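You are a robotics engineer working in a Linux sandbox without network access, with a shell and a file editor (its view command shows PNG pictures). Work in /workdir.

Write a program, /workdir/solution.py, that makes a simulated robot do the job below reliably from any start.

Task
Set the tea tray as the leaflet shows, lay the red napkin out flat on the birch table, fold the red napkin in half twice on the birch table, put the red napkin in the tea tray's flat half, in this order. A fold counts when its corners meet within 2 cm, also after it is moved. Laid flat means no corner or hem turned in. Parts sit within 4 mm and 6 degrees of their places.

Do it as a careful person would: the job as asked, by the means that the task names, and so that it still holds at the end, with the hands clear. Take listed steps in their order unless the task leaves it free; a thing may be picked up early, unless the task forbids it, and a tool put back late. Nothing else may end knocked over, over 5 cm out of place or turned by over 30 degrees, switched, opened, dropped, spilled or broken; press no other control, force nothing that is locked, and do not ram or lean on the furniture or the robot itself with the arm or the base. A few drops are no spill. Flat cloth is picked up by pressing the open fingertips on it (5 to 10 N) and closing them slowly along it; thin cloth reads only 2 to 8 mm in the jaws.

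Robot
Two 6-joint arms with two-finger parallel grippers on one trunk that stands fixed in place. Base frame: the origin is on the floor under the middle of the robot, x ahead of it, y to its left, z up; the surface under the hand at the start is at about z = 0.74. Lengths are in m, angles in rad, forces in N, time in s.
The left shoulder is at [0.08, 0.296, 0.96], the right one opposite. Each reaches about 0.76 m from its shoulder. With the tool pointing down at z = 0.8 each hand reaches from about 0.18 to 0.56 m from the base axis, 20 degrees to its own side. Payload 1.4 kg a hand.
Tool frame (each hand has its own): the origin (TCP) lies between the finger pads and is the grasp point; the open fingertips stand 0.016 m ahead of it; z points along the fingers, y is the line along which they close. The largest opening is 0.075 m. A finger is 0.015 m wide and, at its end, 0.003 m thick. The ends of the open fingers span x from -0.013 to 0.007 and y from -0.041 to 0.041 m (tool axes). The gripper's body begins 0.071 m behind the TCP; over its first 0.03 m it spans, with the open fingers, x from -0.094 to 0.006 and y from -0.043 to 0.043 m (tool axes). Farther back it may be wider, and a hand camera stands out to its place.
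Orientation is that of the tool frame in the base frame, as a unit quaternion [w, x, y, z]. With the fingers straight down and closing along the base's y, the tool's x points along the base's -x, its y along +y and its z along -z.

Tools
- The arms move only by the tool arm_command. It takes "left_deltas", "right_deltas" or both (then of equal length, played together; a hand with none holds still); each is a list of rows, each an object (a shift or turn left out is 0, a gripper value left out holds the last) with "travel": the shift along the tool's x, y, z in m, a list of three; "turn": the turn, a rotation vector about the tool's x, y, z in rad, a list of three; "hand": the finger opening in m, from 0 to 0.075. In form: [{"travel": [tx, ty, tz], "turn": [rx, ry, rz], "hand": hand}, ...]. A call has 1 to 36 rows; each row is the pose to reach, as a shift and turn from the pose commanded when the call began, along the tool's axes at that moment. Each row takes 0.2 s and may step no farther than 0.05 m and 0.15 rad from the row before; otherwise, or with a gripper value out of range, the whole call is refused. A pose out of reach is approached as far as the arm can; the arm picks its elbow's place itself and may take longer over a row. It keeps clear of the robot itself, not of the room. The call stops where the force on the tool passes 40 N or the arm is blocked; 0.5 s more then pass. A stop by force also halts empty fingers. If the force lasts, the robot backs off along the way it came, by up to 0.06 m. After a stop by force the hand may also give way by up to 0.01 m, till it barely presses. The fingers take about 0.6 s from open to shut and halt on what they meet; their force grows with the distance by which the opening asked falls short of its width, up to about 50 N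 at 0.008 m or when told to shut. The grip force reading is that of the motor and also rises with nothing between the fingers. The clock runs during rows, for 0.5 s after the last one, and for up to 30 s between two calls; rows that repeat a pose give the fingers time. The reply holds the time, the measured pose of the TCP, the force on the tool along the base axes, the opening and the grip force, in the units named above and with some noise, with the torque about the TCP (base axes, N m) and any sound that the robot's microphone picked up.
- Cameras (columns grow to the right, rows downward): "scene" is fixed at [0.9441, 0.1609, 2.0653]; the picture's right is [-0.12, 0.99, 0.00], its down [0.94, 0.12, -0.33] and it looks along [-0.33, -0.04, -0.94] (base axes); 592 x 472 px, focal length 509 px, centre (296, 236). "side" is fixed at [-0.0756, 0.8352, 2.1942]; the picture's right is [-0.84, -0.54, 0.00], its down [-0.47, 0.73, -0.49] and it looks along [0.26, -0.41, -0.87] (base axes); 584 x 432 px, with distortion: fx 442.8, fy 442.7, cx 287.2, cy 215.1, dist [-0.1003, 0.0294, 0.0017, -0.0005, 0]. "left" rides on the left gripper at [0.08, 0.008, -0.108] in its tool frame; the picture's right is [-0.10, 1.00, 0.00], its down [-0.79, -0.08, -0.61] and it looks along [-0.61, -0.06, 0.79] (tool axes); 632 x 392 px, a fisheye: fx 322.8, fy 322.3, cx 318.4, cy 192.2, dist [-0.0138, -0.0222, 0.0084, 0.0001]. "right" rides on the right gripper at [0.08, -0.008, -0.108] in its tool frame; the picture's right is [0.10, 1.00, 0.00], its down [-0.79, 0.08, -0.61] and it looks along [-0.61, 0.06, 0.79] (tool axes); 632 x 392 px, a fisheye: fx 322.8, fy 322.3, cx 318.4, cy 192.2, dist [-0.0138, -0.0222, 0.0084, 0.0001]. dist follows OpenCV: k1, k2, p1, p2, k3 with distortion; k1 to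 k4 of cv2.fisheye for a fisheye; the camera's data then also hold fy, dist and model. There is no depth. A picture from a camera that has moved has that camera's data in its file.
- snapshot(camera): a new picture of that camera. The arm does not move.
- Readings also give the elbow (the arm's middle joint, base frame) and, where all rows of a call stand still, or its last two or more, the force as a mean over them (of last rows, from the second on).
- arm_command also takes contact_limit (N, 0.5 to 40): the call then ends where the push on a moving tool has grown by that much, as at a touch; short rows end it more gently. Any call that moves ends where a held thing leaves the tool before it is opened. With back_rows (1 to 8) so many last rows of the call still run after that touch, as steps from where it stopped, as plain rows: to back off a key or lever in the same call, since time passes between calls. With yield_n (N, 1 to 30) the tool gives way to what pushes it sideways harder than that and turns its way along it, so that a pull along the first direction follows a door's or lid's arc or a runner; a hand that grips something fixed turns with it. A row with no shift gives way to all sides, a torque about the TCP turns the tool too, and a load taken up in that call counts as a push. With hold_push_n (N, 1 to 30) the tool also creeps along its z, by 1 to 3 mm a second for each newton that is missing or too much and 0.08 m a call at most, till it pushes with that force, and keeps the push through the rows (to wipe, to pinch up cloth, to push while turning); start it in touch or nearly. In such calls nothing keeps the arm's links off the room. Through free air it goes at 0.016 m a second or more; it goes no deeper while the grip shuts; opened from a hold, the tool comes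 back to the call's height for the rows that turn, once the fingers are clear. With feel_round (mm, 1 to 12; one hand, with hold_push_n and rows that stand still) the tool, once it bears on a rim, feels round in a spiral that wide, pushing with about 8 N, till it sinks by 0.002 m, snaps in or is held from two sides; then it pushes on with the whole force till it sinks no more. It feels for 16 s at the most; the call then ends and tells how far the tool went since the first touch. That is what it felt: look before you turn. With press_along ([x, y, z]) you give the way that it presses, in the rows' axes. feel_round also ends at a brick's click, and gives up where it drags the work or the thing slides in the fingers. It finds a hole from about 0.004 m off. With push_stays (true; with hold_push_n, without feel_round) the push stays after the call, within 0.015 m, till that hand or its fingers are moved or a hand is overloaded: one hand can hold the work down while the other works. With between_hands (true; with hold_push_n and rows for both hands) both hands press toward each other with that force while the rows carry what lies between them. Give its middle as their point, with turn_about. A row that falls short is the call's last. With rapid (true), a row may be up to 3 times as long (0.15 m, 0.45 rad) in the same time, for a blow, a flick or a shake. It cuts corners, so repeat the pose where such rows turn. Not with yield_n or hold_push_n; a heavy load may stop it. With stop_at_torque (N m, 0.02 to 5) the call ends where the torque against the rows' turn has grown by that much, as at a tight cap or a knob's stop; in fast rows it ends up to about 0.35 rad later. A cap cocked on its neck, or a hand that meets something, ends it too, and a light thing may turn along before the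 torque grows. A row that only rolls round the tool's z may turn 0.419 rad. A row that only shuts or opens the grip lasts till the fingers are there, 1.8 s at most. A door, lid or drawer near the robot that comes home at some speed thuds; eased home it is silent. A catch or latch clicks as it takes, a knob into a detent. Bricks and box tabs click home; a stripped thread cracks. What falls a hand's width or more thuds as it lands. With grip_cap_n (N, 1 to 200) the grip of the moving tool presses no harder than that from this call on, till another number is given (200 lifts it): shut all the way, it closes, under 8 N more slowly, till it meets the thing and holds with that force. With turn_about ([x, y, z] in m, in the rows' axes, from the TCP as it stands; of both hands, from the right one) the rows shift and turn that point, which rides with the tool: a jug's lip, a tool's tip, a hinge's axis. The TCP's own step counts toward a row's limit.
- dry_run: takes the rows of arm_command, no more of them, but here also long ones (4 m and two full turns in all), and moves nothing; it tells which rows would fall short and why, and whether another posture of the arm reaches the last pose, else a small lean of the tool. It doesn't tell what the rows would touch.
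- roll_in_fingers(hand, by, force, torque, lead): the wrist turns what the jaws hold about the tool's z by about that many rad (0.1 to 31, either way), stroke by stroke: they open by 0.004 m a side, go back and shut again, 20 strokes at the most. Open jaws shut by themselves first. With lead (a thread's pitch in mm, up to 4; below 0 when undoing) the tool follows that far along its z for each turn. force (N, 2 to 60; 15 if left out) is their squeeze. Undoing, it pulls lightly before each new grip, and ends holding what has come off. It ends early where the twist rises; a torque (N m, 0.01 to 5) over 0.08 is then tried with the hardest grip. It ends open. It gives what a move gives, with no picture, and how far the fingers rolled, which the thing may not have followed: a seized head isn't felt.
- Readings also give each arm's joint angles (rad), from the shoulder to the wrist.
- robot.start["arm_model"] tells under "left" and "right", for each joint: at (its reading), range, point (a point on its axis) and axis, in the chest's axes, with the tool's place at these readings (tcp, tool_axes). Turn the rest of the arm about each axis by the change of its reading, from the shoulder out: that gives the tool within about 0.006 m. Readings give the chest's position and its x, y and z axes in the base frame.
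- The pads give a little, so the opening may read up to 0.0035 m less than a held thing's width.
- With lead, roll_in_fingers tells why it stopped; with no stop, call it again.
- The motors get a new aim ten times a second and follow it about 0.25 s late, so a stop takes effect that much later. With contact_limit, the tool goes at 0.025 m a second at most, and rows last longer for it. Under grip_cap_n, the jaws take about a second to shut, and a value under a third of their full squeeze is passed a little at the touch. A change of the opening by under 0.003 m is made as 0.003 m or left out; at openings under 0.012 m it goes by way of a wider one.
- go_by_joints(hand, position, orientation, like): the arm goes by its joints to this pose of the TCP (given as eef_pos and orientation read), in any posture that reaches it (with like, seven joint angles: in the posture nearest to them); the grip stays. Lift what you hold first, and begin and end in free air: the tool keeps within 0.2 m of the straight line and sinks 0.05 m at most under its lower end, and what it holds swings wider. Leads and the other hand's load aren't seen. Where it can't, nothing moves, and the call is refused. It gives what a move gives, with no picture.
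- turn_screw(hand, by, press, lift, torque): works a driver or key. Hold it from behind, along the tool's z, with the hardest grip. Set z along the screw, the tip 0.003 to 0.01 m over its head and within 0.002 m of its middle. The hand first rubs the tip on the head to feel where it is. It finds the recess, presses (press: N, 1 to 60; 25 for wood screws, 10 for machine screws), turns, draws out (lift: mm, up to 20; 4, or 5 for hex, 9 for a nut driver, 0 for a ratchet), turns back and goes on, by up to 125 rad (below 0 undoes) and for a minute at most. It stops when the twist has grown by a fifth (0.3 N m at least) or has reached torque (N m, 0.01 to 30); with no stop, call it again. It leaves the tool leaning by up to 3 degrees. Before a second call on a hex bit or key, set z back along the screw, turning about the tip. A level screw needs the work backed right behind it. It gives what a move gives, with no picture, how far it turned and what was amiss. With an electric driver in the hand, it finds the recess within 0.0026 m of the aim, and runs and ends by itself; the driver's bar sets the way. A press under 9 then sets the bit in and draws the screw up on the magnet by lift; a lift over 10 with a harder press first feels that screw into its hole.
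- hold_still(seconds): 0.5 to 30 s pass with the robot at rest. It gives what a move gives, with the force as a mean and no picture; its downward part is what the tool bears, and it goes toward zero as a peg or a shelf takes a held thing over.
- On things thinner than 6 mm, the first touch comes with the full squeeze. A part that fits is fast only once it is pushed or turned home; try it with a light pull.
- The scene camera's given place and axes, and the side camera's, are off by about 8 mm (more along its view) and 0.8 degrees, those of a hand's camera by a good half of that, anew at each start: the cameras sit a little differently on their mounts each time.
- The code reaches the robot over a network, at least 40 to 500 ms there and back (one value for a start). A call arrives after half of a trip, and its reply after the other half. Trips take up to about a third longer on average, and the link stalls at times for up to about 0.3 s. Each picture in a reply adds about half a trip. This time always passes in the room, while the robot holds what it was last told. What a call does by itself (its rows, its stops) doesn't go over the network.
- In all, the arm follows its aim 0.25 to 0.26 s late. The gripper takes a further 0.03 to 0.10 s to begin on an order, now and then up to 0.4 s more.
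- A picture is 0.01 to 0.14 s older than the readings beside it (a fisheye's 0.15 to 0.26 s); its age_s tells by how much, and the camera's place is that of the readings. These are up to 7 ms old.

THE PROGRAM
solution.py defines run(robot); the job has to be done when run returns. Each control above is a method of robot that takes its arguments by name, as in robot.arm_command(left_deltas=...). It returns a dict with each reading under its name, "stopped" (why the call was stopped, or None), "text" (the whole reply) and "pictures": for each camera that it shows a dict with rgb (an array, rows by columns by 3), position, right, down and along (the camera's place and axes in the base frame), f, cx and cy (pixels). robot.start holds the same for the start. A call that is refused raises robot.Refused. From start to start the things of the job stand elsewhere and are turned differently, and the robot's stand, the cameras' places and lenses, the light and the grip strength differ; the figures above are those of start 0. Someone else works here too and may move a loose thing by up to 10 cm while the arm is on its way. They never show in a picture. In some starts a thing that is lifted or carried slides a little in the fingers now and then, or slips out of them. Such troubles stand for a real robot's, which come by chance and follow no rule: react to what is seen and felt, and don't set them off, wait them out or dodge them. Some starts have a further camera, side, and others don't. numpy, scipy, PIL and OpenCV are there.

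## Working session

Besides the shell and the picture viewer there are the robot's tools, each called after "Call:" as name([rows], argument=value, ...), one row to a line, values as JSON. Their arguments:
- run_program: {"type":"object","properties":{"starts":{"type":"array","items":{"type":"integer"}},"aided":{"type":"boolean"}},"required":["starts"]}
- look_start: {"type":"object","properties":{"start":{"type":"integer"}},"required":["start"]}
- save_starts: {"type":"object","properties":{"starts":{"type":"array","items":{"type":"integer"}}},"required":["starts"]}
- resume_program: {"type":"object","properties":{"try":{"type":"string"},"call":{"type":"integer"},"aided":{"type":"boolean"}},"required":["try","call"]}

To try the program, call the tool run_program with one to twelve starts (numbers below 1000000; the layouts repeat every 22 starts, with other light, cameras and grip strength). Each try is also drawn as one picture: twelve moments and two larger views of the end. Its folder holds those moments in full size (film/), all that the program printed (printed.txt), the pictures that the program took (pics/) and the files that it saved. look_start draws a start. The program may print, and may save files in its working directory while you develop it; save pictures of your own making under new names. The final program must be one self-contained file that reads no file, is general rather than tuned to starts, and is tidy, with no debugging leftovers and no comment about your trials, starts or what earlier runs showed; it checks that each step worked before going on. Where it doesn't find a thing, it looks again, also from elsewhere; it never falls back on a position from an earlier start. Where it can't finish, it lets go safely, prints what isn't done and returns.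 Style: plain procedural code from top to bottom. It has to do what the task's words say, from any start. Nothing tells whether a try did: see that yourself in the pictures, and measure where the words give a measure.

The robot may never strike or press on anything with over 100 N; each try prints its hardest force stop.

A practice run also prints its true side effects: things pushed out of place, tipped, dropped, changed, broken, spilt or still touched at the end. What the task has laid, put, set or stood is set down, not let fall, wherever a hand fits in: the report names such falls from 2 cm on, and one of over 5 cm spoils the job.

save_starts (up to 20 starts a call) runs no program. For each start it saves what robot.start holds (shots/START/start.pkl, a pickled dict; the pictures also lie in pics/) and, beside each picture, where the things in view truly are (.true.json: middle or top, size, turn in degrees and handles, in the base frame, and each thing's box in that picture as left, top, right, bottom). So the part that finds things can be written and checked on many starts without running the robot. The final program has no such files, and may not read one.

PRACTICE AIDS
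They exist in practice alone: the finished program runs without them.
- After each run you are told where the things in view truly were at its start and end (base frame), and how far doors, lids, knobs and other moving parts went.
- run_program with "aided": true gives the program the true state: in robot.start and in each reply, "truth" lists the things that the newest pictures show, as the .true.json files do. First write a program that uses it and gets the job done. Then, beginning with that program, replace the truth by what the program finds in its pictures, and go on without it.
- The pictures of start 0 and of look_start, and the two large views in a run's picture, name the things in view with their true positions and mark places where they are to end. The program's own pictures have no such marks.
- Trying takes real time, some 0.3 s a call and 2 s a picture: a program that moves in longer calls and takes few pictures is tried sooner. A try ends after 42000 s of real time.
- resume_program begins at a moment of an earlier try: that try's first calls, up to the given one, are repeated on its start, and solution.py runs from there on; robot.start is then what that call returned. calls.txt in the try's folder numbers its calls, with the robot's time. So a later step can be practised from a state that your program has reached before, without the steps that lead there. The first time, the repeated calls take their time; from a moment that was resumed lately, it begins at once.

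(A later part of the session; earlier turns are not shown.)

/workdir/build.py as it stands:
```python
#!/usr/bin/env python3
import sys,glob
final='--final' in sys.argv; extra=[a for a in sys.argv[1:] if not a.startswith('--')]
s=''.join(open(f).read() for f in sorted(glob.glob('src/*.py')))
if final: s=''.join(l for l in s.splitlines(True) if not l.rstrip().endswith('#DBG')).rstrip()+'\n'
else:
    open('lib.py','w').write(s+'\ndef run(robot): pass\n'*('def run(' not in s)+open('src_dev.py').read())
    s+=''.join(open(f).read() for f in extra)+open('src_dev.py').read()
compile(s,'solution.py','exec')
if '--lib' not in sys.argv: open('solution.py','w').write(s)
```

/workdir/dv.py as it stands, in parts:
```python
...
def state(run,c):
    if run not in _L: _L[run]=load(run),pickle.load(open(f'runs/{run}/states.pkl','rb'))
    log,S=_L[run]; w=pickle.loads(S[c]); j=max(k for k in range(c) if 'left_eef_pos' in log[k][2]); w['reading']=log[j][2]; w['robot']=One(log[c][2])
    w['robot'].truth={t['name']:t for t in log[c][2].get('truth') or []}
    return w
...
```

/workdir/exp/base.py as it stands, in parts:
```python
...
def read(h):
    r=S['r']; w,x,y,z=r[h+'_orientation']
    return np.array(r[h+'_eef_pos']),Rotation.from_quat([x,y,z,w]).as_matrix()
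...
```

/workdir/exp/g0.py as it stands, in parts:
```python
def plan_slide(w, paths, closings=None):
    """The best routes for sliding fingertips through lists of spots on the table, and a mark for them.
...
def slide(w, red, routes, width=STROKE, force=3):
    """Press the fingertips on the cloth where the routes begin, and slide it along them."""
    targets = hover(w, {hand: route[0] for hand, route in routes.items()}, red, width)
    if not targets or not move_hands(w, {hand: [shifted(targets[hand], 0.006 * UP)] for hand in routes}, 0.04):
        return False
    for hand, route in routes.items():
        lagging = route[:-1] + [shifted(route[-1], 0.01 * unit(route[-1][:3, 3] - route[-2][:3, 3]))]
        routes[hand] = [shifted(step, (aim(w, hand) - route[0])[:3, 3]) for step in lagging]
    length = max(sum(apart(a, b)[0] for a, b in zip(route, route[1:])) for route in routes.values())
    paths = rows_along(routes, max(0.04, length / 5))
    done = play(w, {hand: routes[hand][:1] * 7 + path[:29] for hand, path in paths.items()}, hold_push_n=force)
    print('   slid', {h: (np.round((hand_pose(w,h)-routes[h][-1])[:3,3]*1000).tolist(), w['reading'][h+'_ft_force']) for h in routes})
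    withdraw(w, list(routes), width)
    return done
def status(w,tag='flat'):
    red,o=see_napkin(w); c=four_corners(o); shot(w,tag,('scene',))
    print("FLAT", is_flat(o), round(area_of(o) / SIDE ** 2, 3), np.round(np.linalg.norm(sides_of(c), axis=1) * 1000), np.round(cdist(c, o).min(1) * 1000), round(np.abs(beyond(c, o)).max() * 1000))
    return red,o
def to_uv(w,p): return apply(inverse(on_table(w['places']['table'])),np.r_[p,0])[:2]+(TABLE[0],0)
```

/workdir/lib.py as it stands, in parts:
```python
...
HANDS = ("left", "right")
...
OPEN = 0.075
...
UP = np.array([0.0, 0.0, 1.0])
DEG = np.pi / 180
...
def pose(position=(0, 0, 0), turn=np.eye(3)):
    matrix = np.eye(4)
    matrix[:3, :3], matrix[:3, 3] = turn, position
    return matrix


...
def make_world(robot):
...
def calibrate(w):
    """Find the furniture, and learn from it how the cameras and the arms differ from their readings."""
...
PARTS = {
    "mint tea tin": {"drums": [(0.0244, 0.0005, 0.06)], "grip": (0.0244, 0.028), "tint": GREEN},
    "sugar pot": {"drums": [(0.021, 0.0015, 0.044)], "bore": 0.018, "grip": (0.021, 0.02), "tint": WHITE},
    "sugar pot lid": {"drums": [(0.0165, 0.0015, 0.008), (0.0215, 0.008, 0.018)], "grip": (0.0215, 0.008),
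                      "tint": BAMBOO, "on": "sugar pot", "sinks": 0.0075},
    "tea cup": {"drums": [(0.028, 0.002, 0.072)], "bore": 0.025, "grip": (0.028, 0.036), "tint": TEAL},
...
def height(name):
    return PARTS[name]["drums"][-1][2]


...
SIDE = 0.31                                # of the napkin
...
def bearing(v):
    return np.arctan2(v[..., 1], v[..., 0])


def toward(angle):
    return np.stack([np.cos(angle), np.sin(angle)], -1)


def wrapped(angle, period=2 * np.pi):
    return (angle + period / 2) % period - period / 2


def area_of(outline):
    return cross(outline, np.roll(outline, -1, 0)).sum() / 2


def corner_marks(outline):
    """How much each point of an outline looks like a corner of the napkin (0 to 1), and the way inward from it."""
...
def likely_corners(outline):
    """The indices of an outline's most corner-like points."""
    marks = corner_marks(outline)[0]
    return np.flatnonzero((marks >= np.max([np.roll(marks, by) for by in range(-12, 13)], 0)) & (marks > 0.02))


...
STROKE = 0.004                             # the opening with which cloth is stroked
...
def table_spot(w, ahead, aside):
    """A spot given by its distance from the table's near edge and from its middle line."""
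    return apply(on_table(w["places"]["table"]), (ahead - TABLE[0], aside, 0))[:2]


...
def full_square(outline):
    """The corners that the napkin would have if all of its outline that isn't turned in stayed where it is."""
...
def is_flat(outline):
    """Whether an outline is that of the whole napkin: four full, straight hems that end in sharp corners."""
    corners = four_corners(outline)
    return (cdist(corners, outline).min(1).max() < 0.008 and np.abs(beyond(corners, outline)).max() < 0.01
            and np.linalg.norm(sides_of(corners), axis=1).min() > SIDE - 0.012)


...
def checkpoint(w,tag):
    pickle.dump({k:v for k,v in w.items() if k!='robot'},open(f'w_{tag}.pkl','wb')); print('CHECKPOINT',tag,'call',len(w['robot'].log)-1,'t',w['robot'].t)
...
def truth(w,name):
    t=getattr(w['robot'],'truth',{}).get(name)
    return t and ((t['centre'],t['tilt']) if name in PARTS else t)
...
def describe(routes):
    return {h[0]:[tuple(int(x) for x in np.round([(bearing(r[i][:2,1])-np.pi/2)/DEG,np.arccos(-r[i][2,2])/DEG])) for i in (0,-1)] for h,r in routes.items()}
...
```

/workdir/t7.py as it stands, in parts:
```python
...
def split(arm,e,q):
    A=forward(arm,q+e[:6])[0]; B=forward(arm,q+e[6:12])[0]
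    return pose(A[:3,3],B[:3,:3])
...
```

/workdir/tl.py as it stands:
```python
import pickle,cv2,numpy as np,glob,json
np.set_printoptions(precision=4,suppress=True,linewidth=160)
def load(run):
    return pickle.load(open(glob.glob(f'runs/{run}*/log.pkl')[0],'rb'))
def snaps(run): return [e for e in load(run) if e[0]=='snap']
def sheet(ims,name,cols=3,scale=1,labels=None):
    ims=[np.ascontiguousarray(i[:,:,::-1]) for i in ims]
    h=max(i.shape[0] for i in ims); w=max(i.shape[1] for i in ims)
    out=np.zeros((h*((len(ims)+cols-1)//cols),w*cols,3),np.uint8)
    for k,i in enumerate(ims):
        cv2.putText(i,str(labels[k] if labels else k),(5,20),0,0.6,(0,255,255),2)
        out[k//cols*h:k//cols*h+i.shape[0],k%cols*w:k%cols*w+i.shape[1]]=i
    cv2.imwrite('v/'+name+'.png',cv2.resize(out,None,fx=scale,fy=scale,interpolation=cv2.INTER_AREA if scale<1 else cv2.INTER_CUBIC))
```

Call:
resume_program(try="041_start154", call=118, aided=true)

```text
start 154: the program ran to its end; ended at 427 s after 76 calls; force stops 0; side effects: none; picture: runs/044_start154/film.png
truly, at the start (base frame, m): wooden tea tray middle [0.516, 0.351, 0.751], turned -86.0 degrees; tea cup middle [0.338, 0.543, 0.784], turned 59.0 degrees; mint tea tin middle [0.294, 0.283, 0.778], turned -112.0 degrees; sugar pot middle [0.341, 0.213, 0.77], turned 107.0 degrees; tea infuser middle [0.315, 0.46, 0.775], turned -90.0 degrees; cup lid middle [0.315, 0.37, 0.763], turned -90.0 degrees; sugar pot lid middle [0.285, 0.121, 0.757], turned -139.0 degrees; red napkin middle [0.42, -0.223, 0.756], its own corners [[0.445, -0.117, 0.765], [0.452, -0.228, 0.741], [0.47, -0.364, 0.75], [0.321, -0.165, 0.741]], 35% lying open; birch table top [0.63, 0.17, 0.74], turned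 -90.0 degrees; tea tray's flat half top [0.522, 0.274, 0.745], turned -86.0 degrees; drying board middle [0.315, 0.34, 0.744], turned -90.0 degrees
truly, at the end (base frame, m): wooden tea tray middle [0.516, 0.351, 0.751], turned -86.0 degrees; tea cup middle [0.338, 0.543, 0.784], turned 59.0 degrees; mint tea tin middle [0.294, 0.283, 0.778], turned -112.0 degrees; sugar pot middle [0.341, 0.213, 0.77], turned 107.0 degrees; tea infuser middle [0.315, 0.46, 0.775], turned -90.0 degrees; cup lid middle [0.315, 0.37, 0.763], turned -90.0 degrees; sugar pot lid middle [0.285, 0.121, 0.757], turned -139.0 degrees; red napkin middle [0.406, -0.115, 0.741], its own corners [[0.547, 0.054, 0.741], [0.57, -0.254, 0.748], [0.261, -0.275, 0.745], [0.239, 0.022, 0.741]], 99% lying open; birch table top [0.63, 0.17, 0.74], turned -90.0 degrees; tea tray's flat half top [0.522, 0.274, 0.745], turned -86.0 degrees; moisture meter middle [0.25, -0.617, 0.91], turned 90.0 degrees; copper watering jug middle [0.038, -0.681, 0.962], turned -70.0 degrees; drying board middle [0.315, 0.34, 0.744], turned -90.0 degrees; seedling tray middle [0.52, -0.66, 0.934], turned 90.0 degrees; soaking bowl middle [-0.17, -0.63, 0.928], turned 90.0 degrees
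```

Call:
resume_program(try="041_start155", call=83, aided=true)

```text
start 155: the program ran to its end; ended at 299 s after 72 calls; force stops 0; side effects: none; picture: runs/045_start155/film.png
truly, at the start (base frame, m): wooden tea tray middle [0.597, 0.328, 0.751], turned -90.0 degrees; tea cup middle [0.407, 0.533, 0.784], turned 14.0 degrees; mint tea tin middle [0.441, 0.246, 0.778], turned -9.0 degrees; sugar pot middle [0.429, 0.168, 0.77], turned 73.0 degrees; tea infuser middle [0.415, 0.41, 0.775], turned -90.0 degrees; cup lid middle [0.415, 0.32, 0.763], turned -90.0 degrees; sugar pot lid middle [0.392, 0.089, 0.757], turned -18.0 degrees; red napkin middle [0.475, -0.276, 0.756], its own corners [[0.496, -0.175, 0.761], [0.502, -0.27, 0.741], [0.552, -0.415, 0.761], [0.412, -0.248, 0.741]], 36% lying open; birch table top [0.73, 0.12, 0.74], turned -90.0 degrees; tea tray's flat half top [0.598, 0.251, 0.745], turned -90.0 degrees; drying board middle [0.415, 0.29, 0.744], turned -90.0 degrees
truly, at the end (base frame, m): wooden tea tray middle [0.597, 0.328, 0.751], turned -90.0 degrees; tea cup middle [0.407, 0.533, 0.784], turned 14.0 degrees; mint tea tin middle [0.441, 0.246, 0.778], turned -9.0 degrees; sugar pot middle [0.429, 0.168, 0.77], turned 73.0 degrees; tea infuser middle [0.415, 0.41, 0.775], turned -90.0 degrees; cup lid middle [0.415, 0.32, 0.763], turned -90.0 degrees; sugar pot lid middle [0.392, 0.089, 0.757], turned -18.0 degrees; red napkin middle [0.518, -0.167, 0.741], its own corners [[0.675, -0.008, 0.741], [0.668, -0.317, 0.743], [0.358, -0.322, 0.741], [0.438, -0.106, 0.741]], 93% lying open; birch table top [0.73, 0.12, 0.74], turned -90.0 degrees; tea tray's flat half top [0.598, 0.251, 0.745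], turned -90.0 degrees; moisture meter middle [0.35, -0.667, 0.91], turned 90.0 degrees; copper watering jug middle [0.138, -0.731, 0.962], turned -70.0 degrees; drying board middle [0.415, 0.29, 0.744], turned -90.0 degrees; soaking bowl middle [-0.07, -0.68, 0.928], turned 90.0 degrees; seed jar lid middle [0.01, -0.85, 0.984], turned 90.0 degrees
```

Call:
resume_program(try="041_start160", call=125, aided=true)

```text
start 160: the program ran to its end; ended at 400 s after 38 calls; force stops 0; side effects: desk bung is still touched; picture: runs/046_start160/film.png
truly, at the start (base frame, m): wooden tea tray middle [0.61, 0.33, 0.751], turned -90.0 degrees; tea cup middle [0.418, 0.569, 0.784], turned 83.0 degrees; mint tea tin middle [0.469, 0.303, 0.775], turned 174.0 degrees; sugar pot middle [0.415, 0.204, 0.77], turned -90.0 degrees; tea infuser middle [0.383, 0.462, 0.775], turned -169.0 degrees; cup lid middle [0.362, 0.288, 0.76], turned -29.0 degrees; sugar pot lid middle [0.367, 0.085, 0.754], turned -91.0 degrees; red napkin middle [0.483, -0.253, 0.759], its own corners [[0.546, -0.15, 0.754], [0.513, -0.265, 0.741], [0.499, -0.401, 0.766], [0.389, -0.182, 0.741]], 32% lying open; birch table top [0.73, 0.17, 0.74], turned -90.0 degrees; tea tray's flat half top [0.61, 0.254, 0.745], turned -90.0 degrees; drying board middle [0.415, 0.34, 0.744], turned -90.0 degrees
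truly, at the end (base frame, m): wooden tea tray middle [0.61, 0.33, 0.751], turned -90.0 degrees; tea cup middle [0.418, 0.569, 0.784], turned 83.0 degrees; mint tea tin middle [0.472, 0.304, 0.775], turned 175.0 degrees; sugar pot middle [0.416, 0.204, 0.77], turned -90.0 degrees; tea infuser middle [0.383, 0.462, 0.775], turned -169.0 degrees; cup lid middle [0.363, 0.288, 0.76], turned -29.0 degrees; sugar pot lid middle [0.144, 0.081, 0.064], turned -25.0 degrees; red napkin middle [0.515, -0.12, 0.741], its own corners [[0.658, 0.046, 0.741], [0.681, -0.259, 0.745], [0.37, -0.283, 0.741], [0.346, 0.022, 0.741]], 98% lying open; birch table top [0.73, 0.17, 0.74], turned -90.0 degrees; tea tray's flat half top [0.61, 0.254, 0.745], turned -90.0 degrees; moisture meter middle [0.35, -0.617, 0.91], turned 90.0 degrees; copper watering jug middle [0.138, -0.681, 0.962], turned -70.0 degrees; drying board middle [0.417, 0.34, 0.744], turned -89.0 degrees; soaking bowl middle [-0.07, -0.63, 0.928], turned 90.0 degrees; seed jar lid middle [0.01, -0.8, 0.984], turned 90.0 degrees; seed jar middle [0.01, -0.8, 0.944], turned 90.0 degrees
```

```bash
cd /workdir && for r in 043 044 045 046; do grep -v "cloth shift\|sunk\|CHECKPOINT\|  look" runs/${r}_*/dbg.txt | cut -c1-170; echo; done; python3 cs.py 043,044,045,046 flat scene 8 0.72
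```

```text
SHOT 5 flat t 173 open 0.95 top 14 sides [312, 296, 278, 275] diag [435, 383] z [1, 1, 1, 1] w [750, 750]
FLAT False 0.984 [314. 307. 308. 309.] [33.  9.  5.  0.] 22
comb 0.612 {'l': [(-30, 0), (-30, 0)], 'r': [(-105, 0), (-105, 0)]}
   slid {'left': ([3.0, -2.0, -6.0], [5.7, -4.1, 6.9]), 'right': ([15.0, 4.0, -3.0], [0.6, 2.4, 7.3])}
SHOT 24 flat t 208 open 0.85 top 6 sides [310, 261, 280, 258] diag [410, 373] z [1, 1, -51, -20] w [750, 750]
FLAT False 0.827 [314. 260. 308. 252.] [2. 1. 5. 1.] 3
back 0.5803110230977893 1 {'r': [(1, 20), (0, 20)]}
   slid {'right': ([6.0, -1.0, -10.0], [-11.1, -2.4, 4.6])}
SHOT 40 flat t 237 open 1.0 top 7 sides [313, 308, 308, 315] diag [442, 438] z [1, 1, 1, -1] w [750, 750]
FLAT True 1.023 [311. 318. 310. 317.] [4. 6. 6. 2.] 4

SHOT 5 flat t 276 open 0.92 top 21 sides [307, 279, 270, 278] diag [424, 376] z [1, 8, 9, 1] w [748, 750]
FLAT False 0.943 [301. 294. 309. 312.] [35. 16.  3.  6.] 25
comb 0.6080003732782004 {'l': [(-75, 0), (-75, 0)], 'r': [(-90, 10), (-90, 10)]}
   slid {'left': ([7.0, 2.0, -5.0], [2.1, 1.1, 5.3]), 'right': ([11.0, 8.0, -0.0], [3.7, -0.2, 6.5])}
SHOT 25 flat t 318 open 0.83 top 8 sides [303, 261, 272, 259] diag [401, 370] z [1, 8, -59, -23] w [745, 750]
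FLAT False 0.827 [254. 305. 258. 315.] [2. 3. 2. 2.] 6
back 0.6120003732782004 -3 {'r': [(-3, 10), (0, 10)]}
   slid {'right': ([4.0, 2.0, -8.0], [-11.6, -2.8, 2.6])}
SHOT 41 flat t 352 open 0.99 top 9 sides [309, 310, 297, 311] diag [437, 431] z [1, 8, 5, 1] w [745, 750]
FLAT False 1.0 [308. 311. 309. 314.] [8. 5. 4. 6.] 6
comb 0.6080003732782004 {'l': [(-75, 0), (-75, 0)], 'r': [(-90, 10), (-90, 10)]}
   slid {'left': ([8.0, 0.0, -4.0], [5.2, -4.5, 5.7]), 'right': ([11.0, 9.0, -0.0], [4.2, -2.6, 7.0])}
SHOT 60 flat t 392 open 0.85 top 8 sides [304, 267, 297, 251] diag [407, 386] z [1, 8, -56, -50] w [748, 745]
FLAT False 0.836 [257. 304. 263. 315.] [2. 3. 3. 2.] 3
back 0.6120003732782004 -1 {'r': [(-1, 10), (0, 10)]}
   slid {'right': ([4.0, 1.0, -7.0], [-10.7, -3.6, 3.1])}
SHOT 76 flat t 426 open 0.99 top 8 sides [309, 310, 298, 310] diag [436, 431] z [1, 8, 5, 1] w [748, 745]
FLAT True 0.999 [307. 311. 308. 315.] [7. 5. 5. 6.] 6

SHOT 5 flat t 166 open 0.82 top 31 sides [306, 301, 276, 178] diag [402, 334] z [1, 3, 21, 3] w [750, 748]
FLAT False 0.822 [330. 321. 302. 201.] [12. 15. 10.  2.] 13
comb 0.612 {'l': [(-150, 0), (-150, 0)], 'r': [(-105, 0), (-105, 0)]}
   slid {'left': ([5.0, 10.0, -7.0], [-3.1, 10.1, 5.2]), 'right': ([16.0, 6.0, -1.0], [3.0, 2.0, 8.2])}
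SHOT 23 flat t 203 open 0.79 top 27 sides [306, 274, 266, 173] diag [389, 317] z [1, 3, -57, 4] w [746, 750]
FLAT False 0.776 [312. 266. 304. 254.] [69.  3. 12.  3.] 47
back 0.48032035505280213 5 {'r': [(5, 30), (0, 30)]}
   slid {'right': ([13.0, -0.0, -11.0], [-12.6, -3.1, 3.3])}
SHOT 38 flat t 231 open 0.92 top 27 sides [305, 311, 262, 191] diag [417, 315] z [1, 3, 1, 5] w [746, 750]
FLAT False 0.897 [309. 314. 305. 298.] [75. 10.  5. 16.] 54
comb 0.612 {'l': [(-150, 0), (-150, 0)], 'r': [(-105, 0), (-105, 0)]}
   slid {'left': ([18.0, -3.0, -4.0], [4.5, -4.4, 7.0]), 'right': ([16.0, 5.0, -1.0], [4.7, 2.1, 6.1])}
SHOT 56 flat t 269 open 0.86 top 12 sides [309, 282, 222, 254] diag [422, 311] z [1, 3, -51, 1] w [746, 746]
FLAT False 0.842 [307. 262. 309. 276.] [45.  4.  5.  5.] 32
back 0.48032035505280213 -1 {'r': [(-1, 30), (0, 30)]}
   slid {'right': ([15.0, -2.0, -11.0], [-12.8, -3.0, 5.7])}
SHOT 72 flat t 298 open 0.93 top 19 sides [309, 310, 230, 256] diag [446, 312] z [1, 3, 1, 1] w [746, 746]
FLAT False 0.94 [309. 312. 311. 304.] [68.  8.  4.  5.] 49

SHOT 5 flat t 319 open 0.89 top 24 sides [311, 230, 280, 307] diag [375, 417] z [1, 5, 1, 9] w [750, 750]
FLAT False 0.886 [265. 319. 312. 283.] [ 5. 10.  5.  9.] 15
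comb 0.6080003732782004 {'l': [(-150, 10), (-150, 10)], 'r': [(30, 0), (30, 0)]}
   slid {'left': ([26.0, -1.0, -3.0], [5.2, -3.1, 9.9]), 'right': ([8.0, -5.0, -9.0], [1.1, -1.3, 8.8])}
SHOT 22 flat t 362 open 0.86 top 7 sides [307, 259, 301, 280] diag [398, 413] z [1, 6, -64, -36] w [747, 750]
FLAT False 0.827 [247. 308. 269. 309.] [2. 6. 3. 3.] 4
back 0.48032035505280213 -5 {'r': [(-5, 30), (0, 30)]}
   slid {'right': ([20.0, -2.0, -8.0], [-12.2, -4.8, 5.9])}
SHOT 38 flat t 398 open 0.98 top 6 sides [306, 312, 306, 313] diag [437, 437] z [1, 5, 1, 1] w [747, 750]
FLAT True 0.995 [309. 312. 310. 308.] [3. 5. 8. 3.] 5
```

View /workdir/v/a.png

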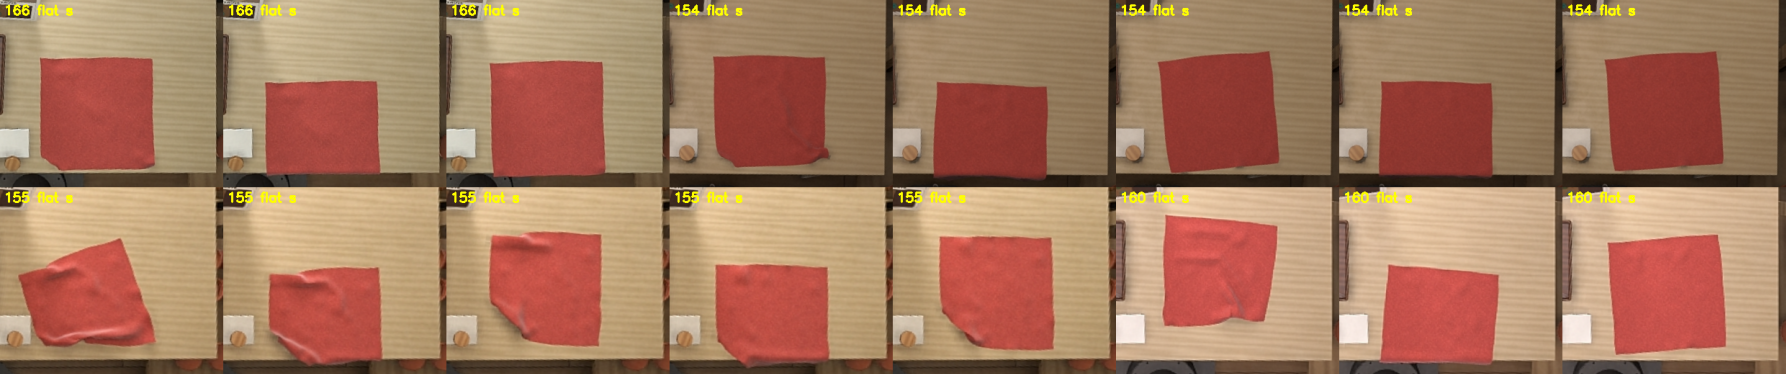

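```bash
cd /workdir
cat > exp/g2.py <<'EOF'
def lacking(outline):
    """The full square, points round it, and how far the outline falls short of each."""
    square = full_square(outline)
    rim = np.vstack([np.linspace(a, b, 8, False) for a, b in zip(square, np.roll(square, -1, 0))])
    return square, rim, cdist(rim, outline).min(1)

def drag(w, red, path, angles, width=OPEN):
    plans = [plan_slide(w, {hand: path}, angles) for hand in HANDS]
    mark, routes = max(plans, key=lambda plan: plan[0])
    print('  drag', round(mark,2), describe(routes), [np.round(to_uv(w,p),2).tolist() for p in path], angles and np.round(np.array(angles)/DEG))
    return mark > -np.inf and slide(w, red, routes, width)

def turn_to(w, red, middle, end, turn):
    for share in (1, .5, 1/3, .25):
        best = (-np.inf, None)
        for first in np.arange(0, 180, 30) * DEG:
            for hand in HANDS:
                best = max(best, plan_slide(w, {hand: list(np.linspace(middle, end, 5))}, list(first + np.linspace(0, share * turn, 5))), key=lambda p: p[0])
        if best[0] > 0.2: break
    print('  turn', round(turn/DEG), share, round(best[0],2), describe(best[1]), np.round(to_uv(w,middle),2), np.round(to_uv(w,end),2))
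    slide(w, red, best[1], OPEN)
    return share == 1

def flatten(w):
    ready = False; spreads = 0
    for _ in range(12):
        red, outline = status(w); checkpoint(w, 'flat%d' % _)
        area = area_of(outline) / SIDE ** 2
        uv = np.array([to_uv(w, p) for p in outline])
        if ready:
            band = outline[np.abs(uv[:, 1] - uv[:, 1].mean()) < 0.045]; v = uv[:, 1].mean()
            spot = np.array([band[band[:,0]>outline[:,0].mean(), 0].min() - 0.05, band[:, 1].mean()]); u = to_uv(w, spot)[0]
            drag(w, red, [spot, table_spot(w, max(0.04, u - 0.1), v), table_spot(w, u + 0.09, -0.3)], [np.pi / 2] * 3); ready = False
        elif area < 0.55 and spreads < 3 and uv[:, 0].min() > 0:
            marks, inward = corner_marks(outline); side = 1 if uv[:, 1].mean() < -0.3 else -1
            i = max(likely_corners(outline), key=lambda i: marks[i] + 8 * (side * uv[i, 1] - uv[i, 0]))
            drag(w, red, [outline[i] + 0.028 * toward(inward[i]), table_spot(w, 0.15, -0.32 + 0.2 * side)], None, STROKE); spreads += 1
        else:
            square, rim, lacks = lacking(outline); middle = square.mean(0); angle = bearing(square[1] - square[0])
            print('  lacks', np.round(lacks[::8] * 1000), np.round(bearing(square - middle) / DEG), round(lacks.max()*1000))
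            if is_flat(outline):
                turn = -wrapped(angle, np.pi / 2)
                if abs(turn) < 6 * DEG and np.linalg.norm(middle - table_spot(w, .18, -.29)) < .025: return True
                turn_to(w, red, middle, table_spot(w, .18, -.29), turn); continue
            ways = angle + np.arange(8) * np.pi / 4
            depth = (rim - middle) @ toward(ways).T; depth = depth.max(0) - depth
            gain = np.maximum(lacks - .004, 0) @ (depth + lacks[:, None] < np.where(np.arange(8) % 2, .18, .14) + np.maximum(lacks[:,None]-.06,0))
            turns = wrapped(np.pi - ways); k = np.argmax(gain / max(gain.max(), 1e-6) - 0.08 * np.abs(turns) - 0.1 * (np.arange(8) % 2))
            reach = ((outline - middle) @ toward(ways[k])).max()
            ready = turn_to(w, red, middle, table_spot(w, max(.1, reach - 0.04), -0.32), turns[k])
def run(robot):
    w=make_world(robot); views=calibrate(w)
    for n in PARTS:
        t=robot.truth.get(n)
        if t: w['parts'][n]=pose(np.array(t['centre'])-UP*height(n)/2+np.r_[w['places']['table'][:2]-robot.truth['birch table']['top'][:2],0])
    print('RESULT',flatten(w))
EOF
./build.py exp/g0.py exp/g2.py && cat > t41.py <<'EOF'
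from dv import *
import lib,sys,time
src=open('solution.py').read().split('# ---- dev wrapper')[0]; exec(src); 
from lib import describe
for s in (154,161):
    run=f'041_start{s}'; w=state(run,50); t=time.time()
    slide=lambda *a: None
    m=table_spot(w,.16,-.3)
    turn_to(w,None,m,table_spot(w,.11,-.32),170*DEG); print(time.time()-t)
    turn_to(w,None,m,table_spot(w,.11,-.32),-90*DEG)
    drag(w,None,[table_spot(w,.2,-.3),table_spot(w,.1,-.3),table_spot(w,.29,-.3)],[np.pi/2]*3)
EOF
python3 t41.py
```

```text
  turn 170 1 0.62 {'r': [(-60, 0), (-250, 0)]} [ 0.16 -0.3 ] [ 0.11 -0.32]
0.17879986763000488
  turn -90 1 0.62 {'r': [(90, 0), (0, 0)]} [ 0.16 -0.3 ] [ 0.11 -0.32]
  drag 0.61 {'r': [(0, 10), (0, 10)]} [[0.2, -0.3], [0.1, -0.3], [0.29, -0.3]] [90. 90. 90.]
  turn 170 1 0.62 {'r': [(-90, 0), (80, 0)]} [ 0.16 -0.3 ] [ 0.11 -0.32]
0.18064665794372559
  turn -90 1 0.62 {'r': [(90, 0), (0, 0)]} [ 0.16 -0.3 ] [ 0.11 -0.32]
  drag 0.31 {'r': [(0, 40), (0, 40)]} [[0.2, -0.3], [0.1, -0.3], [0.29, -0.3]] [90. 90. 90.]
```

```bash
cd /workdir && sed -i 's|length = max(sum(apart(a, b)\[0\] for a, b in zip(route, route\[1:\])) for route in routes.values())|length = max(sum(max(np.multiply(apart(a, b), (1, 0.2))) for a, b in zip(route, route[1:])) for route in routes.values())|' exp/g0.py && grep -n "length = " exp/g0.py && ./build.py exp/g0.py exp/g2.py
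```

```text
30:    length = max(sum(max(np.multiply(apart(a, b), (1, 0.2))) for a, b in zip(route, route[1:])) for route in routes.values())
```

Call:
run_program(starts=[154,155,157,158,160,161,166,169], aided=true)

```text
start 154: the program ran to its end; ended at 478 s after 223 calls; force stops 0; side effects: none; picture: runs/047_start154/film.png
truly, at the start (base frame, m): wooden tea tray middle [0.516, 0.351, 0.751], turned -86.0 degrees; tea cup middle [0.338, 0.543, 0.784], turned 59.0 degrees; mint tea tin middle [0.294, 0.283, 0.778], turned -112.0 degrees; sugar pot middle [0.341, 0.213, 0.77], turned 107.0 degrees; tea infuser middle [0.315, 0.46, 0.775], turned -90.0 degrees; cup lid middle [0.315, 0.37, 0.763], turned -90.0 degrees; sugar pot lid middle [0.285, 0.121, 0.757], turned -139.0 degrees; red napkin middle [0.42, -0.223, 0.756], its own corners [[0.445, -0.117, 0.765], [0.452, -0.228, 0.741], [0.47, -0.364, 0.75], [0.321, -0.165, 0.741]], 35% lying open; birch table top [0.63, 0.17, 0.74], turned -90.0 degrees; tea tray's flat half top [0.522, 0.274, 0.745], turned -86.0 degrees; drying board middle [0.315, 0.34, 0.744], turned -90.0 degrees
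truly, at the end (base frame, m): wooden tea tray middle [0.516, 0.351, 0.751], turned -86.0 degrees; tea cup middle [0.338, 0.543, 0.784], turned 59.0 degrees; mint tea tin middle [0.294, 0.283, 0.778], turned -112.0 degrees; sugar pot middle [0.341, 0.213, 0.77], turned 107.0 degrees; tea infuser middle [0.315, 0.46, 0.775], turned -90.0 degrees; cup lid middle [0.315, 0.37, 0.763], turned -90.0 degrees; sugar pot lid middle [0.285, 0.121, 0.757], turned -139.0 degrees; red napkin middle [0.352, -0.153, 0.742], its own corners [[0.238, -0.296, 0.749], [0.206, -0.021, 0.707], [0.499, 0.006, 0.741], [0.504, -0.304, 0.741]], 85% lying open; birch table top [0.63, 0.17, 0.74], turned -90.0 degrees; tea tray's flat half top [0.522, 0.274, 0.745], turned -86.0 degrees; drying board middle [0.315, 0.34, 0.744], turned -90.0 degrees; moisture meter middle [0.25, -0.617, 0.91], turned 90.0 degrees

start 155: the program ran to its end; ended at 402 s after 219 calls; force stops 0; side effects: none; picture: runs/047_start155/film.png
truly, at the start (base frame, m): wooden tea tray middle [0.597, 0.328, 0.751], turned -90.0 degrees; tea cup middle [0.407, 0.533, 0.784], turned 14.0 degrees; mint tea tin middle [0.441, 0.246, 0.778], turned -9.0 degrees; sugar pot middle [0.429, 0.168, 0.77], turned 73.0 degrees; tea infuser middle [0.415, 0.41, 0.775], turned -90.0 degrees; cup lid middle [0.415, 0.32, 0.763], turned -90.0 degrees; sugar pot lid middle [0.392, 0.089, 0.757], turned -18.0 degrees; red napkin middle [0.475, -0.276, 0.756], its own corners [[0.496, -0.175, 0.761], [0.502, -0.27, 0.741], [0.552, -0.415, 0.761], [0.412, -0.248, 0.741]], 36% lying open; birch table top [0.73, 0.12, 0.74], turned -90.0 degrees; tea tray's flat half top [0.598, 0.251, 0.745],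 turned -90.0 degrees; drying board middle [0.415, 0.29, 0.744], turned -90.0 degrees
truly, at the end (base frame, m): wooden tea tray middle [0.597, 0.328, 0.751], turned -90.0 degrees; tea cup middle [0.407, 0.533, 0.784], turned 14.0 degrees; mint tea tin middle [0.441, 0.246, 0.778], turned -9.0 degrees; sugar pot middle [0.429, 0.168, 0.77], turned 73.0 degrees; tea infuser middle [0.415, 0.41, 0.775], turned -90.0 degrees; cup lid middle [0.415, 0.32, 0.763], turned -90.0 degrees; sugar pot lid middle [0.392, 0.089, 0.757], turned -18.0 degrees; red napkin middle [0.454, -0.198, 0.742], its own corners [[0.364, -0.104, 0.741], [0.611, -0.061, 0.746], [0.586, -0.369, 0.741], [0.32, -0.314, 0.69]], 82% lying open; birch table top [0.73, 0.12, 0.74], turned -90.0 degrees; tea tray's flat half top [0.598, 0.251, 0.745], turned -90.0 degrees; drying board middle [0.415, 0.29, 0.744], turned -90.0 degrees; moisture meter middle [0.35, -0.667, 0.91], turned 90.0 degrees

start 157: the program ran to its end; ended at 402 s after 224 calls; force stops 0; side effects: none; picture: runs/047_start157/film.png
truly, at the start (base frame, m): wooden tea tray middle [0.51, 0.28, 0.751], turned -90.0 degrees; tea cup middle [0.337, 0.496, 0.784], turned 13.0 degrees; mint tea tin middle [0.315, 0.234, 0.778], turned -90.0 degrees; sugar pot middle [0.315, 0.154, 0.77], turned -90.0 degrees; tea infuser middle [0.315, 0.41, 0.775], turned -90.0 degrees; cup lid middle [0.35, 0.333, 0.763], turned 3.0 degrees; sugar pot lid middle [0.315, 0.077, 0.757], turned -90.0 degrees; red napkin middle [0.444, -0.316, 0.758], its own corners [[0.508, -0.225, 0.765], [0.483, -0.339, 0.741], [0.423, -0.467, 0.741], [0.383, -0.219, 0.741]], 35% lying open; birch table top [0.63, 0.12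, 0.74], turned -90.0 degrees; tea tray's flat half top [0.51, 0.204, 0.745], turned -90.0 degrees; drying board middle [0.315, 0.29, 0.744], turned -90.0 degrees
truly, at the end (base frame, m): wooden tea tray middle [0.51, 0.28, 0.751], turned -90.0 degrees; tea cup middle [0.337, 0.496, 0.784], turned 13.0 degrees; mint tea tin middle [0.315, 0.234, 0.778], turned -90.0 degrees; sugar pot middle [0.315, 0.154, 0.77], turned -90.0 degrees; tea infuser middle [0.315, 0.41, 0.775], turned -90.0 degrees; cup lid middle [0.35, 0.333, 0.763], turned 3.0 degrees; sugar pot lid middle [0.315, 0.077, 0.757], turned -90.0 degrees; red napkin middle [0.359, -0.203, 0.739], its own corners [[0.354, -0.411, 0.741], [0.215, -0.182, 0.652], [0.381, 0.014, 0.741], [0.571, -0.24, 0.741]], 89% lying open; birch table top [0.63, 0.12, 0.74], turned -90.0 degrees; tea tray's flat half top [0.51, 0.204, 0.745], turned -90.0 degrees; drying board middle [0.315, 0.29, 0.744], turned -90.0 degrees; tea tray leaflet middle [0.761, 0.164, 0.873], turned -91.0 degrees

start 158: the program ran to its end; ended at 411 s after 220 calls; force stops 0; side effects: none; picture: runs/047_start158/film.png
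truly, at the start (base frame, m): wooden tea tray middle [0.618, 0.302, 0.751], turned -90.0 degrees; tea cup middle [0.437, 0.5, 0.784], turned 177.0 degrees; mint tea tin middle [0.363, 0.216, 0.776], turned -172.0 degrees; sugar pot middle [0.448, 0.142, 0.77], turned 151.0 degrees; tea infuser middle [0.427, 0.395, 0.775], turned 178.0 degrees; cup lid middle [0.415, 0.32, 0.763], turned -90.0 degrees; sugar pot lid middle [0.39, 0.051, 0.757], turned -122.0 degrees; red napkin middle [0.541, -0.257, 0.759], its own corners [[0.582, -0.157, 0.756], [0.591, -0.281, 0.741], [0.547, -0.412, 0.741], [0.438, -0.172, 0.741]], 37% lying open; birch table top [0.73, 0.12, 0.74], turned -90.0 degrees; tea tray's flat half top [0.618, 0.226, 0.745], turned -90.0 degrees; drying board middle [0.415, 0.29, 0.744], turned -90.0 degrees
truly, at the end (base frame, m): wooden tea tray middle [0.618, 0.302, 0.751], turned -90.0 degrees; tea cup middle [0.437, 0.5, 0.784], turned 177.0 degrees; mint tea tin middle [0.363, 0.216, 0.776], turned -172.0 degrees; sugar pot middle [0.448, 0.142, 0.77], turned 151.0 degrees; tea infuser middle [0.427, 0.395, 0.775], turned 178.0 degrees; cup lid middle [0.415, 0.32, 0.763], turned -90.0 degrees; sugar pot lid middle [0.39, 0.051, 0.757], turned -122.0 degrees; red napkin middle [0.431, -0.198, 0.736], its own corners [[0.565, -0.323, 0.741], [0.314, -0.34, 0.684], [0.322, -0.043, 0.682], [0.586, -0.061, 0.741]], 80% lying open; birch table top [0.73, 0.12, 0.74], turned -90.0 degrees; tea tray's flat half top [0.618, 0.226, 0.745], turned -90.0 degrees; drying board middle [0.415, 0.29, 0.744], turned -90.0 degrees; moisture meter middle [0.35, -0.667, 0.91], turned 90.0 degrees

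start 160: the program ran to its end; ended at 517 s after 223 calls; force stops 0; side effects: none; picture: runs/047_start160/film.png
truly, at the start (base frame, m): wooden tea tray middle [0.61, 0.33, 0.751], turned -90.0 degrees; tea cup middle [0.418, 0.569, 0.784], turned 83.0 degrees; mint tea tin middle [0.469, 0.303, 0.775], turned 174.0 degrees; sugar pot middle [0.415, 0.204, 0.77], turned -90.0 degrees; tea infuser middle [0.383, 0.462, 0.775], turned -169.0 degrees; cup lid middle [0.362, 0.288, 0.76], turned -29.0 degrees; sugar pot lid middle [0.367, 0.085, 0.754], turned -91.0 degrees; red napkin middle [0.483, -0.253, 0.759], its own corners [[0.546, -0.15, 0.754], [0.513, -0.265, 0.741], [0.499, -0.401, 0.766], [0.389, -0.182, 0.741]], 32% lying open; birch table top [0.73, 0.17, 0.74], turned -90.0 degrees; tea tray's flat half top [0.61, 0.254, 0.745], turned -90.0 degrees; drying board middle [0.415, 0.34, 0.744], turned -90.0 degrees
truly, at the end (base frame, m): wooden tea tray middle [0.61, 0.33, 0.751], turned -90.0 degrees; tea cup middle [0.418, 0.569, 0.784], turned 83.0 degrees; mint tea tin middle [0.469, 0.303, 0.775], turned 174.0 degrees; sugar pot middle [0.415, 0.204, 0.77], turned -90.0 degrees; tea infuser middle [0.383, 0.462, 0.775], turned -169.0 degrees; cup lid middle [0.362, 0.288, 0.76], turned -29.0 degrees; sugar pot lid middle [0.367, 0.085, 0.754], turned -91.0 degrees; red napkin middle [0.543, -0.14, 0.742], its own corners [[0.567, -0.357, 0.741], [0.327, -0.163, 0.743], [0.517, 0.076, 0.741], [0.757, -0.127, 0.741]], 96% lying open; birch table top [0.73, 0.17, 0.74], turned -90.0 degrees; tea tray's flat half top [0.61, 0.254, 0.745], turned -90.0 degrees; drying board middle [0.415, 0.34, 0.744], turned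 -90.0 degrees

start 161: the program ran to its end; ended at 492 s after 222 calls; force stops 0; side effects: none; picture: runs/047_start161/film.png
truly, at the start (base frame, m): wooden tea tray middle [0.664, 0.275, 0.751], turned -96.0 degrees; tea cup middle [0.444, 0.467, 0.784], turned -176.0 degrees; mint tea tin middle [0.41, 0.175, 0.775], turned -36.0 degrees; sugar pot middle [0.465, 0.104, 0.77], turned -90.0 degrees; tea infuser middle [0.406, 0.366, 0.771], turned 122.0 degrees; cup lid middle [0.468, 0.256, 0.763], turned -102.0 degrees; sugar pot lid middle [0.448, -0.021, 0.754], turned 94.0 degrees; red napkin middle [0.521, -0.326, 0.76], its own corners [[0.564, -0.221, 0.749], [0.545, -0.319, 0.741], [0.541, -0.467, 0.778], [0.465, -0.267, 0.741]], 32% lying open; birch table top [0.78, 0.07, 0.74], turned -90.0 degrees; tea tray's flat half top [0.656, 0.199, 0.745], turned -96.0 degrees; drying board middle [0.465, 0.24, 0.744], turned -90.0 degrees
truly, at the end (base frame, m): wooden tea tray middle [0.664, 0.275, 0.751], turned -96.0 degrees; tea cup middle [0.444, 0.467, 0.784], turned -176.0 degrees; mint tea tin middle [0.41, 0.175, 0.775], turned -36.0 degrees; sugar pot middle [0.465, 0.104, 0.77], turned -90.0 degrees; tea infuser middle [0.406, 0.366, 0.771], turned 122.0 degrees; cup lid middle [0.468, 0.256, 0.763], turned -102.0 degrees; sugar pot lid middle [0.448, -0.021, 0.754], turned 94.0 degrees; red napkin middle [0.461, -0.207, 0.736], its own corners [[0.344, -0.27, 0.683], [0.362, -0.212, 0.662], [0.548, -0.055, 0.741], [0.542, -0.239, 0.741]], 52% lying open; birch table top [0.78, 0.07, 0.74], turned -90.0 degrees; tea tray's flat half top [0.656, 0.199, 0.745], turned -96.0 degrees; drying board middle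 [0.465, 0.24, 0.744], turned -90.0 degrees

start 166: the program ran to its end; ended at 421 s after 222 calls; force stops 0; side effects: none; picture: runs/047_start166/film.png
truly, at the start (base frame, m): wooden tea tray middle [0.563, 0.294, 0.751], turned -92.0 degrees; tea cup middle [0.417, 0.553, 0.781], turned -53.0 degrees; mint tea tin middle [0.342, 0.226, 0.778], turned -7.0 degrees; sugar pot middle [0.313, 0.157, 0.767], turned -17.0 degrees; tea infuser middle [0.391, 0.425, 0.775], turned 56.0 degrees; cup lid middle [0.365, 0.32, 0.763], turned -90.0 degrees; sugar pot lid middle [0.315, 0.083, 0.754], turned 167.0 degrees; red napkin middle [0.453, -0.322, 0.757], its own corners [[0.495, -0.206, 0.766], [0.474, -0.309, 0.741], [0.489, -0.489, 0.741], [0.329, -0.26, 0.741]], 38% lying open; birch table top [0.68, 0.12, 0.74], turned -90.0 degrees; tea tray's flat half top [0.56, 0.218, 0.745], turned -92.0 degrees; drying board middle [0.365, 0.29, 0.744], turned -90.0 degrees
truly, at the end (base frame, m): wooden tea tray middle [0.563, 0.294, 0.751], turned -92.0 degrees; tea cup middle [0.417, 0.553, 0.781], turned -53.0 degrees; mint tea tin middle [0.342, 0.226, 0.778], turned -7.0 degrees; sugar pot middle [0.313, 0.157, 0.767], turned -17.0 degrees; tea infuser middle [0.391, 0.425, 0.775], turned 56.0 degrees; cup lid middle [0.365, 0.32, 0.763], turned -90.0 degrees; sugar pot lid middle [0.315, 0.083, 0.754], turned 167.0 degrees; red napkin middle [0.428, -0.18, 0.742], its own corners [[0.542, -0.354, 0.741], [0.249, -0.286, 0.724], [0.325, 0.015, 0.741], [0.619, -0.097, 0.741]], 92% lying open; birch table top [0.68, 0.12, 0.74], turned -90.0 degrees; tea tray's flat half top [0.56, 0.218, 0.745], turned -92.0 degrees;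 drying board middle [0.365, 0.29, 0.744], turned -90.0 degrees; moisture meter middle [0.3, -0.667, 0.91], turned 90.0 degrees

start 169: the program ran to its end; ended at 414 s after 225 calls; force stops 0; side effects: none; picture: runs/047_start169/film.png
truly, at the start (base frame, m): wooden tea tray middle [0.521, 0.302, 0.751], turned -89.0 degrees; tea cup middle [0.311, 0.53, 0.784], turned -168.0 degrees; mint tea tin middle [0.315, 0.234, 0.778], turned -90.0 degrees; sugar pot middle [0.315, 0.154, 0.77], turned -90.0 degrees; tea infuser middle [0.28, 0.407, 0.775], turned -37.0 degrees; cup lid middle [0.279, 0.306, 0.763], turned -10.0 degrees; sugar pot lid middle [0.315, 0.077, 0.757], turned -90.0 degrees; red napkin middle [0.459, -0.304, 0.758], its own corners [[0.457, -0.199, 0.761], [0.507, -0.289, 0.741], [0.547, -0.42, 0.741], [0.343, -0.276, 0.741]], 34% lying open; birch table top [0.63, 0.12, 0.74], turned -90.0 degrees; tea tray's flat half top [0.523, 0.226, 0.745], turned -89.0 degrees; drying board middle [0.315, 0.29, 0.744], turned -90.0 degrees
truly, at the end (base frame, m): wooden tea tray middle [0.521, 0.302, 0.751], turned -89.0 degrees; tea cup middle [0.311, 0.53, 0.784], turned -168.0 degrees; mint tea tin middle [0.315, 0.234, 0.778], turned -90.0 degrees; sugar pot middle [0.315, 0.154, 0.77], turned -90.0 degrees; tea infuser middle [0.28, 0.407, 0.775], turned -37.0 degrees; cup lid middle [0.279, 0.306, 0.763], turned -10.0 degrees; sugar pot lid middle [0.315, 0.077, 0.757], turned -90.0 degrees; red napkin middle [0.426, -0.213, 0.743], its own corners [[0.326, -0.388, 0.741], [0.238, -0.218, 0.741], [0.468, -0.003, 0.741], [0.617, -0.27, 0.741]], 82% lying open; birch table top [0.63, 0.12, 0.74], turned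 -90.0 degrees; tea tray's flat half top [0.523, 0.226, 0.745], turned -89.0 degrees; drying board middle [0.315, 0.29, 0.744], turned -90.0 degrees; tea tray leaflet middle [0.763, 0.192, 0.873], turned -94.0 degrees
```

```bash
cd /workdir; python3 cs.py 047 flat scene 12 0.5; for s in 157 160; do grep "FLAT\|lacks\|turn\|drag\|!!" runs/047_start$s/dbg.txt | cut -c1-130; echo; done
```

```text
FLAT False 0.326 [156. 239. 172. 169.] [27. 18. 10.  4.] 25
  drag 0.62 {'r': [(60, 0), (60, 0)]} [[0.16, -0.37], [0.15, -0.12]] None
FLAT False 0.831 [295. 218. 308. 348.] [ 1. 37.  3. 31.] 27
  lacks [ 1.  2. 49. 93.] [ 106. -164.  -74.   16.] 93
  turn -148 1 0.62 {'r': [(90, 0), (-58, 0)]} [ 0.2  -0.29] [ 0.1  -0.32]
FLAT False 0.694 [171. 337. 321. 257.] [ 3.  6. 31. 17.] 30
  drag 0.62 {'r': [(0, 0), (0, 0)]} [[0.17, -0.33], [0.07, -0.33], [0.26, -0.3]] [90. 90. 90.]
FLAT False 0.946 [295. 311. 310. 301.] [32.  2.  9.  2.] 29
  lacks [45.  2. 10.  3.] [-177.  -87.    3.   93.] 45
  turn 39 1 0.62 {'r': [(-90, 0), (-51, 0)]} [ 0.17 -0.28] [ 0.12 -0.32]
FLAT False 0.893 [296. 305. 302. 308.] [72.  2.  6.  3.] 53
  drag 0.61 {'r': [(0, 10), (0, 10)]} [[0.23, -0.32], [0.13, -0.32], [0.32, -0.3]] [90. 90. 90.]
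FLAT False 0.987 [305. 308. 318. 301.] [8. 3. 9. 2.] 8
  lacks [ 4.  6.  4. 14.] [ -76.   14.  104. -166.] 14
  turn 33 1 0.62 {'r': [(-90, 0), (-57, 0)]} [ 0.17 -0.31] [ 0.12 -0.32]
FLAT False 0.903 [228. 305. 354. 326.] [ 1.  1.  6. 44.] 30
  drag 0.61 {'r': [(0, 10), (0, 10)]} [[0.22, -0.32], [0.12, -0.32], [0.31, -0.3]] [90. 90. 90.]
FLAT True 0.999 [315. 308. 311. 304.] [1. 3. 7. 1.] 6
  lacks [4. 2. 2. 6.] [ 115. -155.  -65.   25.] 6
  turn 22 1 0.62 {'r': [(-90, 0), (-68, 0)]} [ 0.17 -0.31] [ 0.18 -0.29]
FLAT False 0.891 [297. 261. 314. 311.] [8. 2. 4. 7.] 17
  lacks [ 2.  7. 10. 49.] [  30.  120. -150.  -60.] 49
  turn -73 1 0.62 {'r': [(90, 0), (17, 0)]} [ 0.19 -0.3 ] [ 0.12 -0.32]
FLAT False 0.942 [307. 279. 307. 318.] [22.  0.  4.  6.] 25
  drag 0.58 {'r': [(0, 20), (0, 20)]} [[0.25, -0.28], [0.15, -0.29], [0.34, -0.3]] [90. 90. 90.]
FLAT False 0.841 [302. 269. 277. 321.] [50.  3.  2.  7.] 36
  lacks [55. 46. 32.  6.] [-158.  -68.   22.  112.] 55
  turn -66 1 0.62 {'r': [(90, 0), (24, 0)]} [ 0.14 -0.3 ] [ 0.12 -0.32]
FLAT False 0.77 [283. 234. 314. 318.] [101.   1.   6.   7.] 65
  drag 0.61 {'r': [(0, 10), (0, 10)]} [[0.2, -0.31], [0.1, -0.31], [0.29, -0.3]] [90. 90. 90.]

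FLAT False 0.291 [156. 231. 186. 133.] [19.  7.  9.  2.] 29
  drag 0.6 {'r': [(-75, 10), (-75, 10)]} [[0.07, -0.38], [0.15, -0.12]] None
FLAT False 0.645 [286. 185. 256. 331.] [45. 37.  2. 20.] 29
  lacks [  9.  44.  60. 135.] [  96. -174.  -84.    6.] 135
  turn -136 1 0.62 {'r': [(90, 0), (-46, 0)]} [ 0.17 -0.28] [ 0.1  -0.32]
FLAT False 0.612 [264. 172. 267. 333.] [13. 17. 10. 40.] 24
  drag 0.58 {'r': [(0, 20), (0, 20)]} [[0.17, -0.3], [0.07, -0.3], [0.26, -0.3]] [90. 90. 90.]
FLAT False 0.932 [286. 307. 321. 287.] [23.  6.  6.  7.] 18
  lacks [18.  4.  2. 48.] [ -46.   44.  134. -136.] 48
  turn -90 1 0.62 {'r': [(90, 0), (0, 0)]} [ 0.16 -0.33] [ 0.12 -0.32]
FLAT False 0.781 [233. 317. 328. 268.] [ 9. 16.  7. 30.] 25
  drag 0.48 {'r': [(0, 30), (0, 30)]} [[0.21, -0.33], [0.11, -0.33], [0.3, -0.3]] [90. 90. 90.]
FLAT False 0.834 [236. 320. 341. 277.] [10. 11.  7. 26.] 25
  lacks [  6.   4. 100.   9.] [  22.  112. -158.  -68.] 100
  turn -24 1 0.62 {'r': [(90, 0), (66, 0)]} [ 0.11 -0.32] [ 0.1  -0.32]
FLAT False 0.83 [248. 320. 335. 267.] [10. 11.  7. 23.] 23
  drag 0.48 {'r': [(0, 30), (0, 30)]} [[0.21, -0.32], [0.11, -0.32], [0.3, -0.3]] [90. 90. 90.]
FLAT False 0.962 [309. 306. 308. 294.] [2. 4. 3. 2.] 7
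  lacks [ 3. 14.  4.  7.] [ 117. -153.  -63.   27.] 14
  turn -72 1 0.62 {'r': [(90, 0), (18, 0)]} [ 0.16 -0.32] [ 0.12 -0.32]
FLAT False 0.94 [301. 309. 317. 291.] [40.  6.  4.  4.] 33
  drag 0.31 {'r': [(0, 40), (0, 40)]} [[0.25, -0.3], [0.15, -0.3], [0.34, -0.3]] [90. 90. 90.]
FLAT True 0.959 [308. 302. 305. 301.] [3. 2. 5. 3.] 6
  lacks [ 5. 10. 10.  4.] [ -61.   29.  119. -151.] 10
  turn 14 1 0.58 {'r': [(0, 20), (14, 20)]} [ 0.26 -0.31] [ 0.18 -0.29]
FLAT False 0.873 [295. 296. 267. 307.] [ 5. 11.  0.  2.] 10
  lacks [ 4.  5. 31. 39.] [ 124. -146.  -56.   34.] 39
  turn -169 1 0.62 {'r': [(-240, 0), (-49, 0)]} [ 0.21 -0.3 ] [ 0.1  -0.32]
FLAT False 0.759 [240. 354. 315. 217.] [12. 18. 25. 11.] 18
  drag 0.31 {'r': [(0, 40), (0, 40)]} [[0.23, -0.29], [0.13, -0.29], [0.32, -0.3]] [90. 90. 90.]
```

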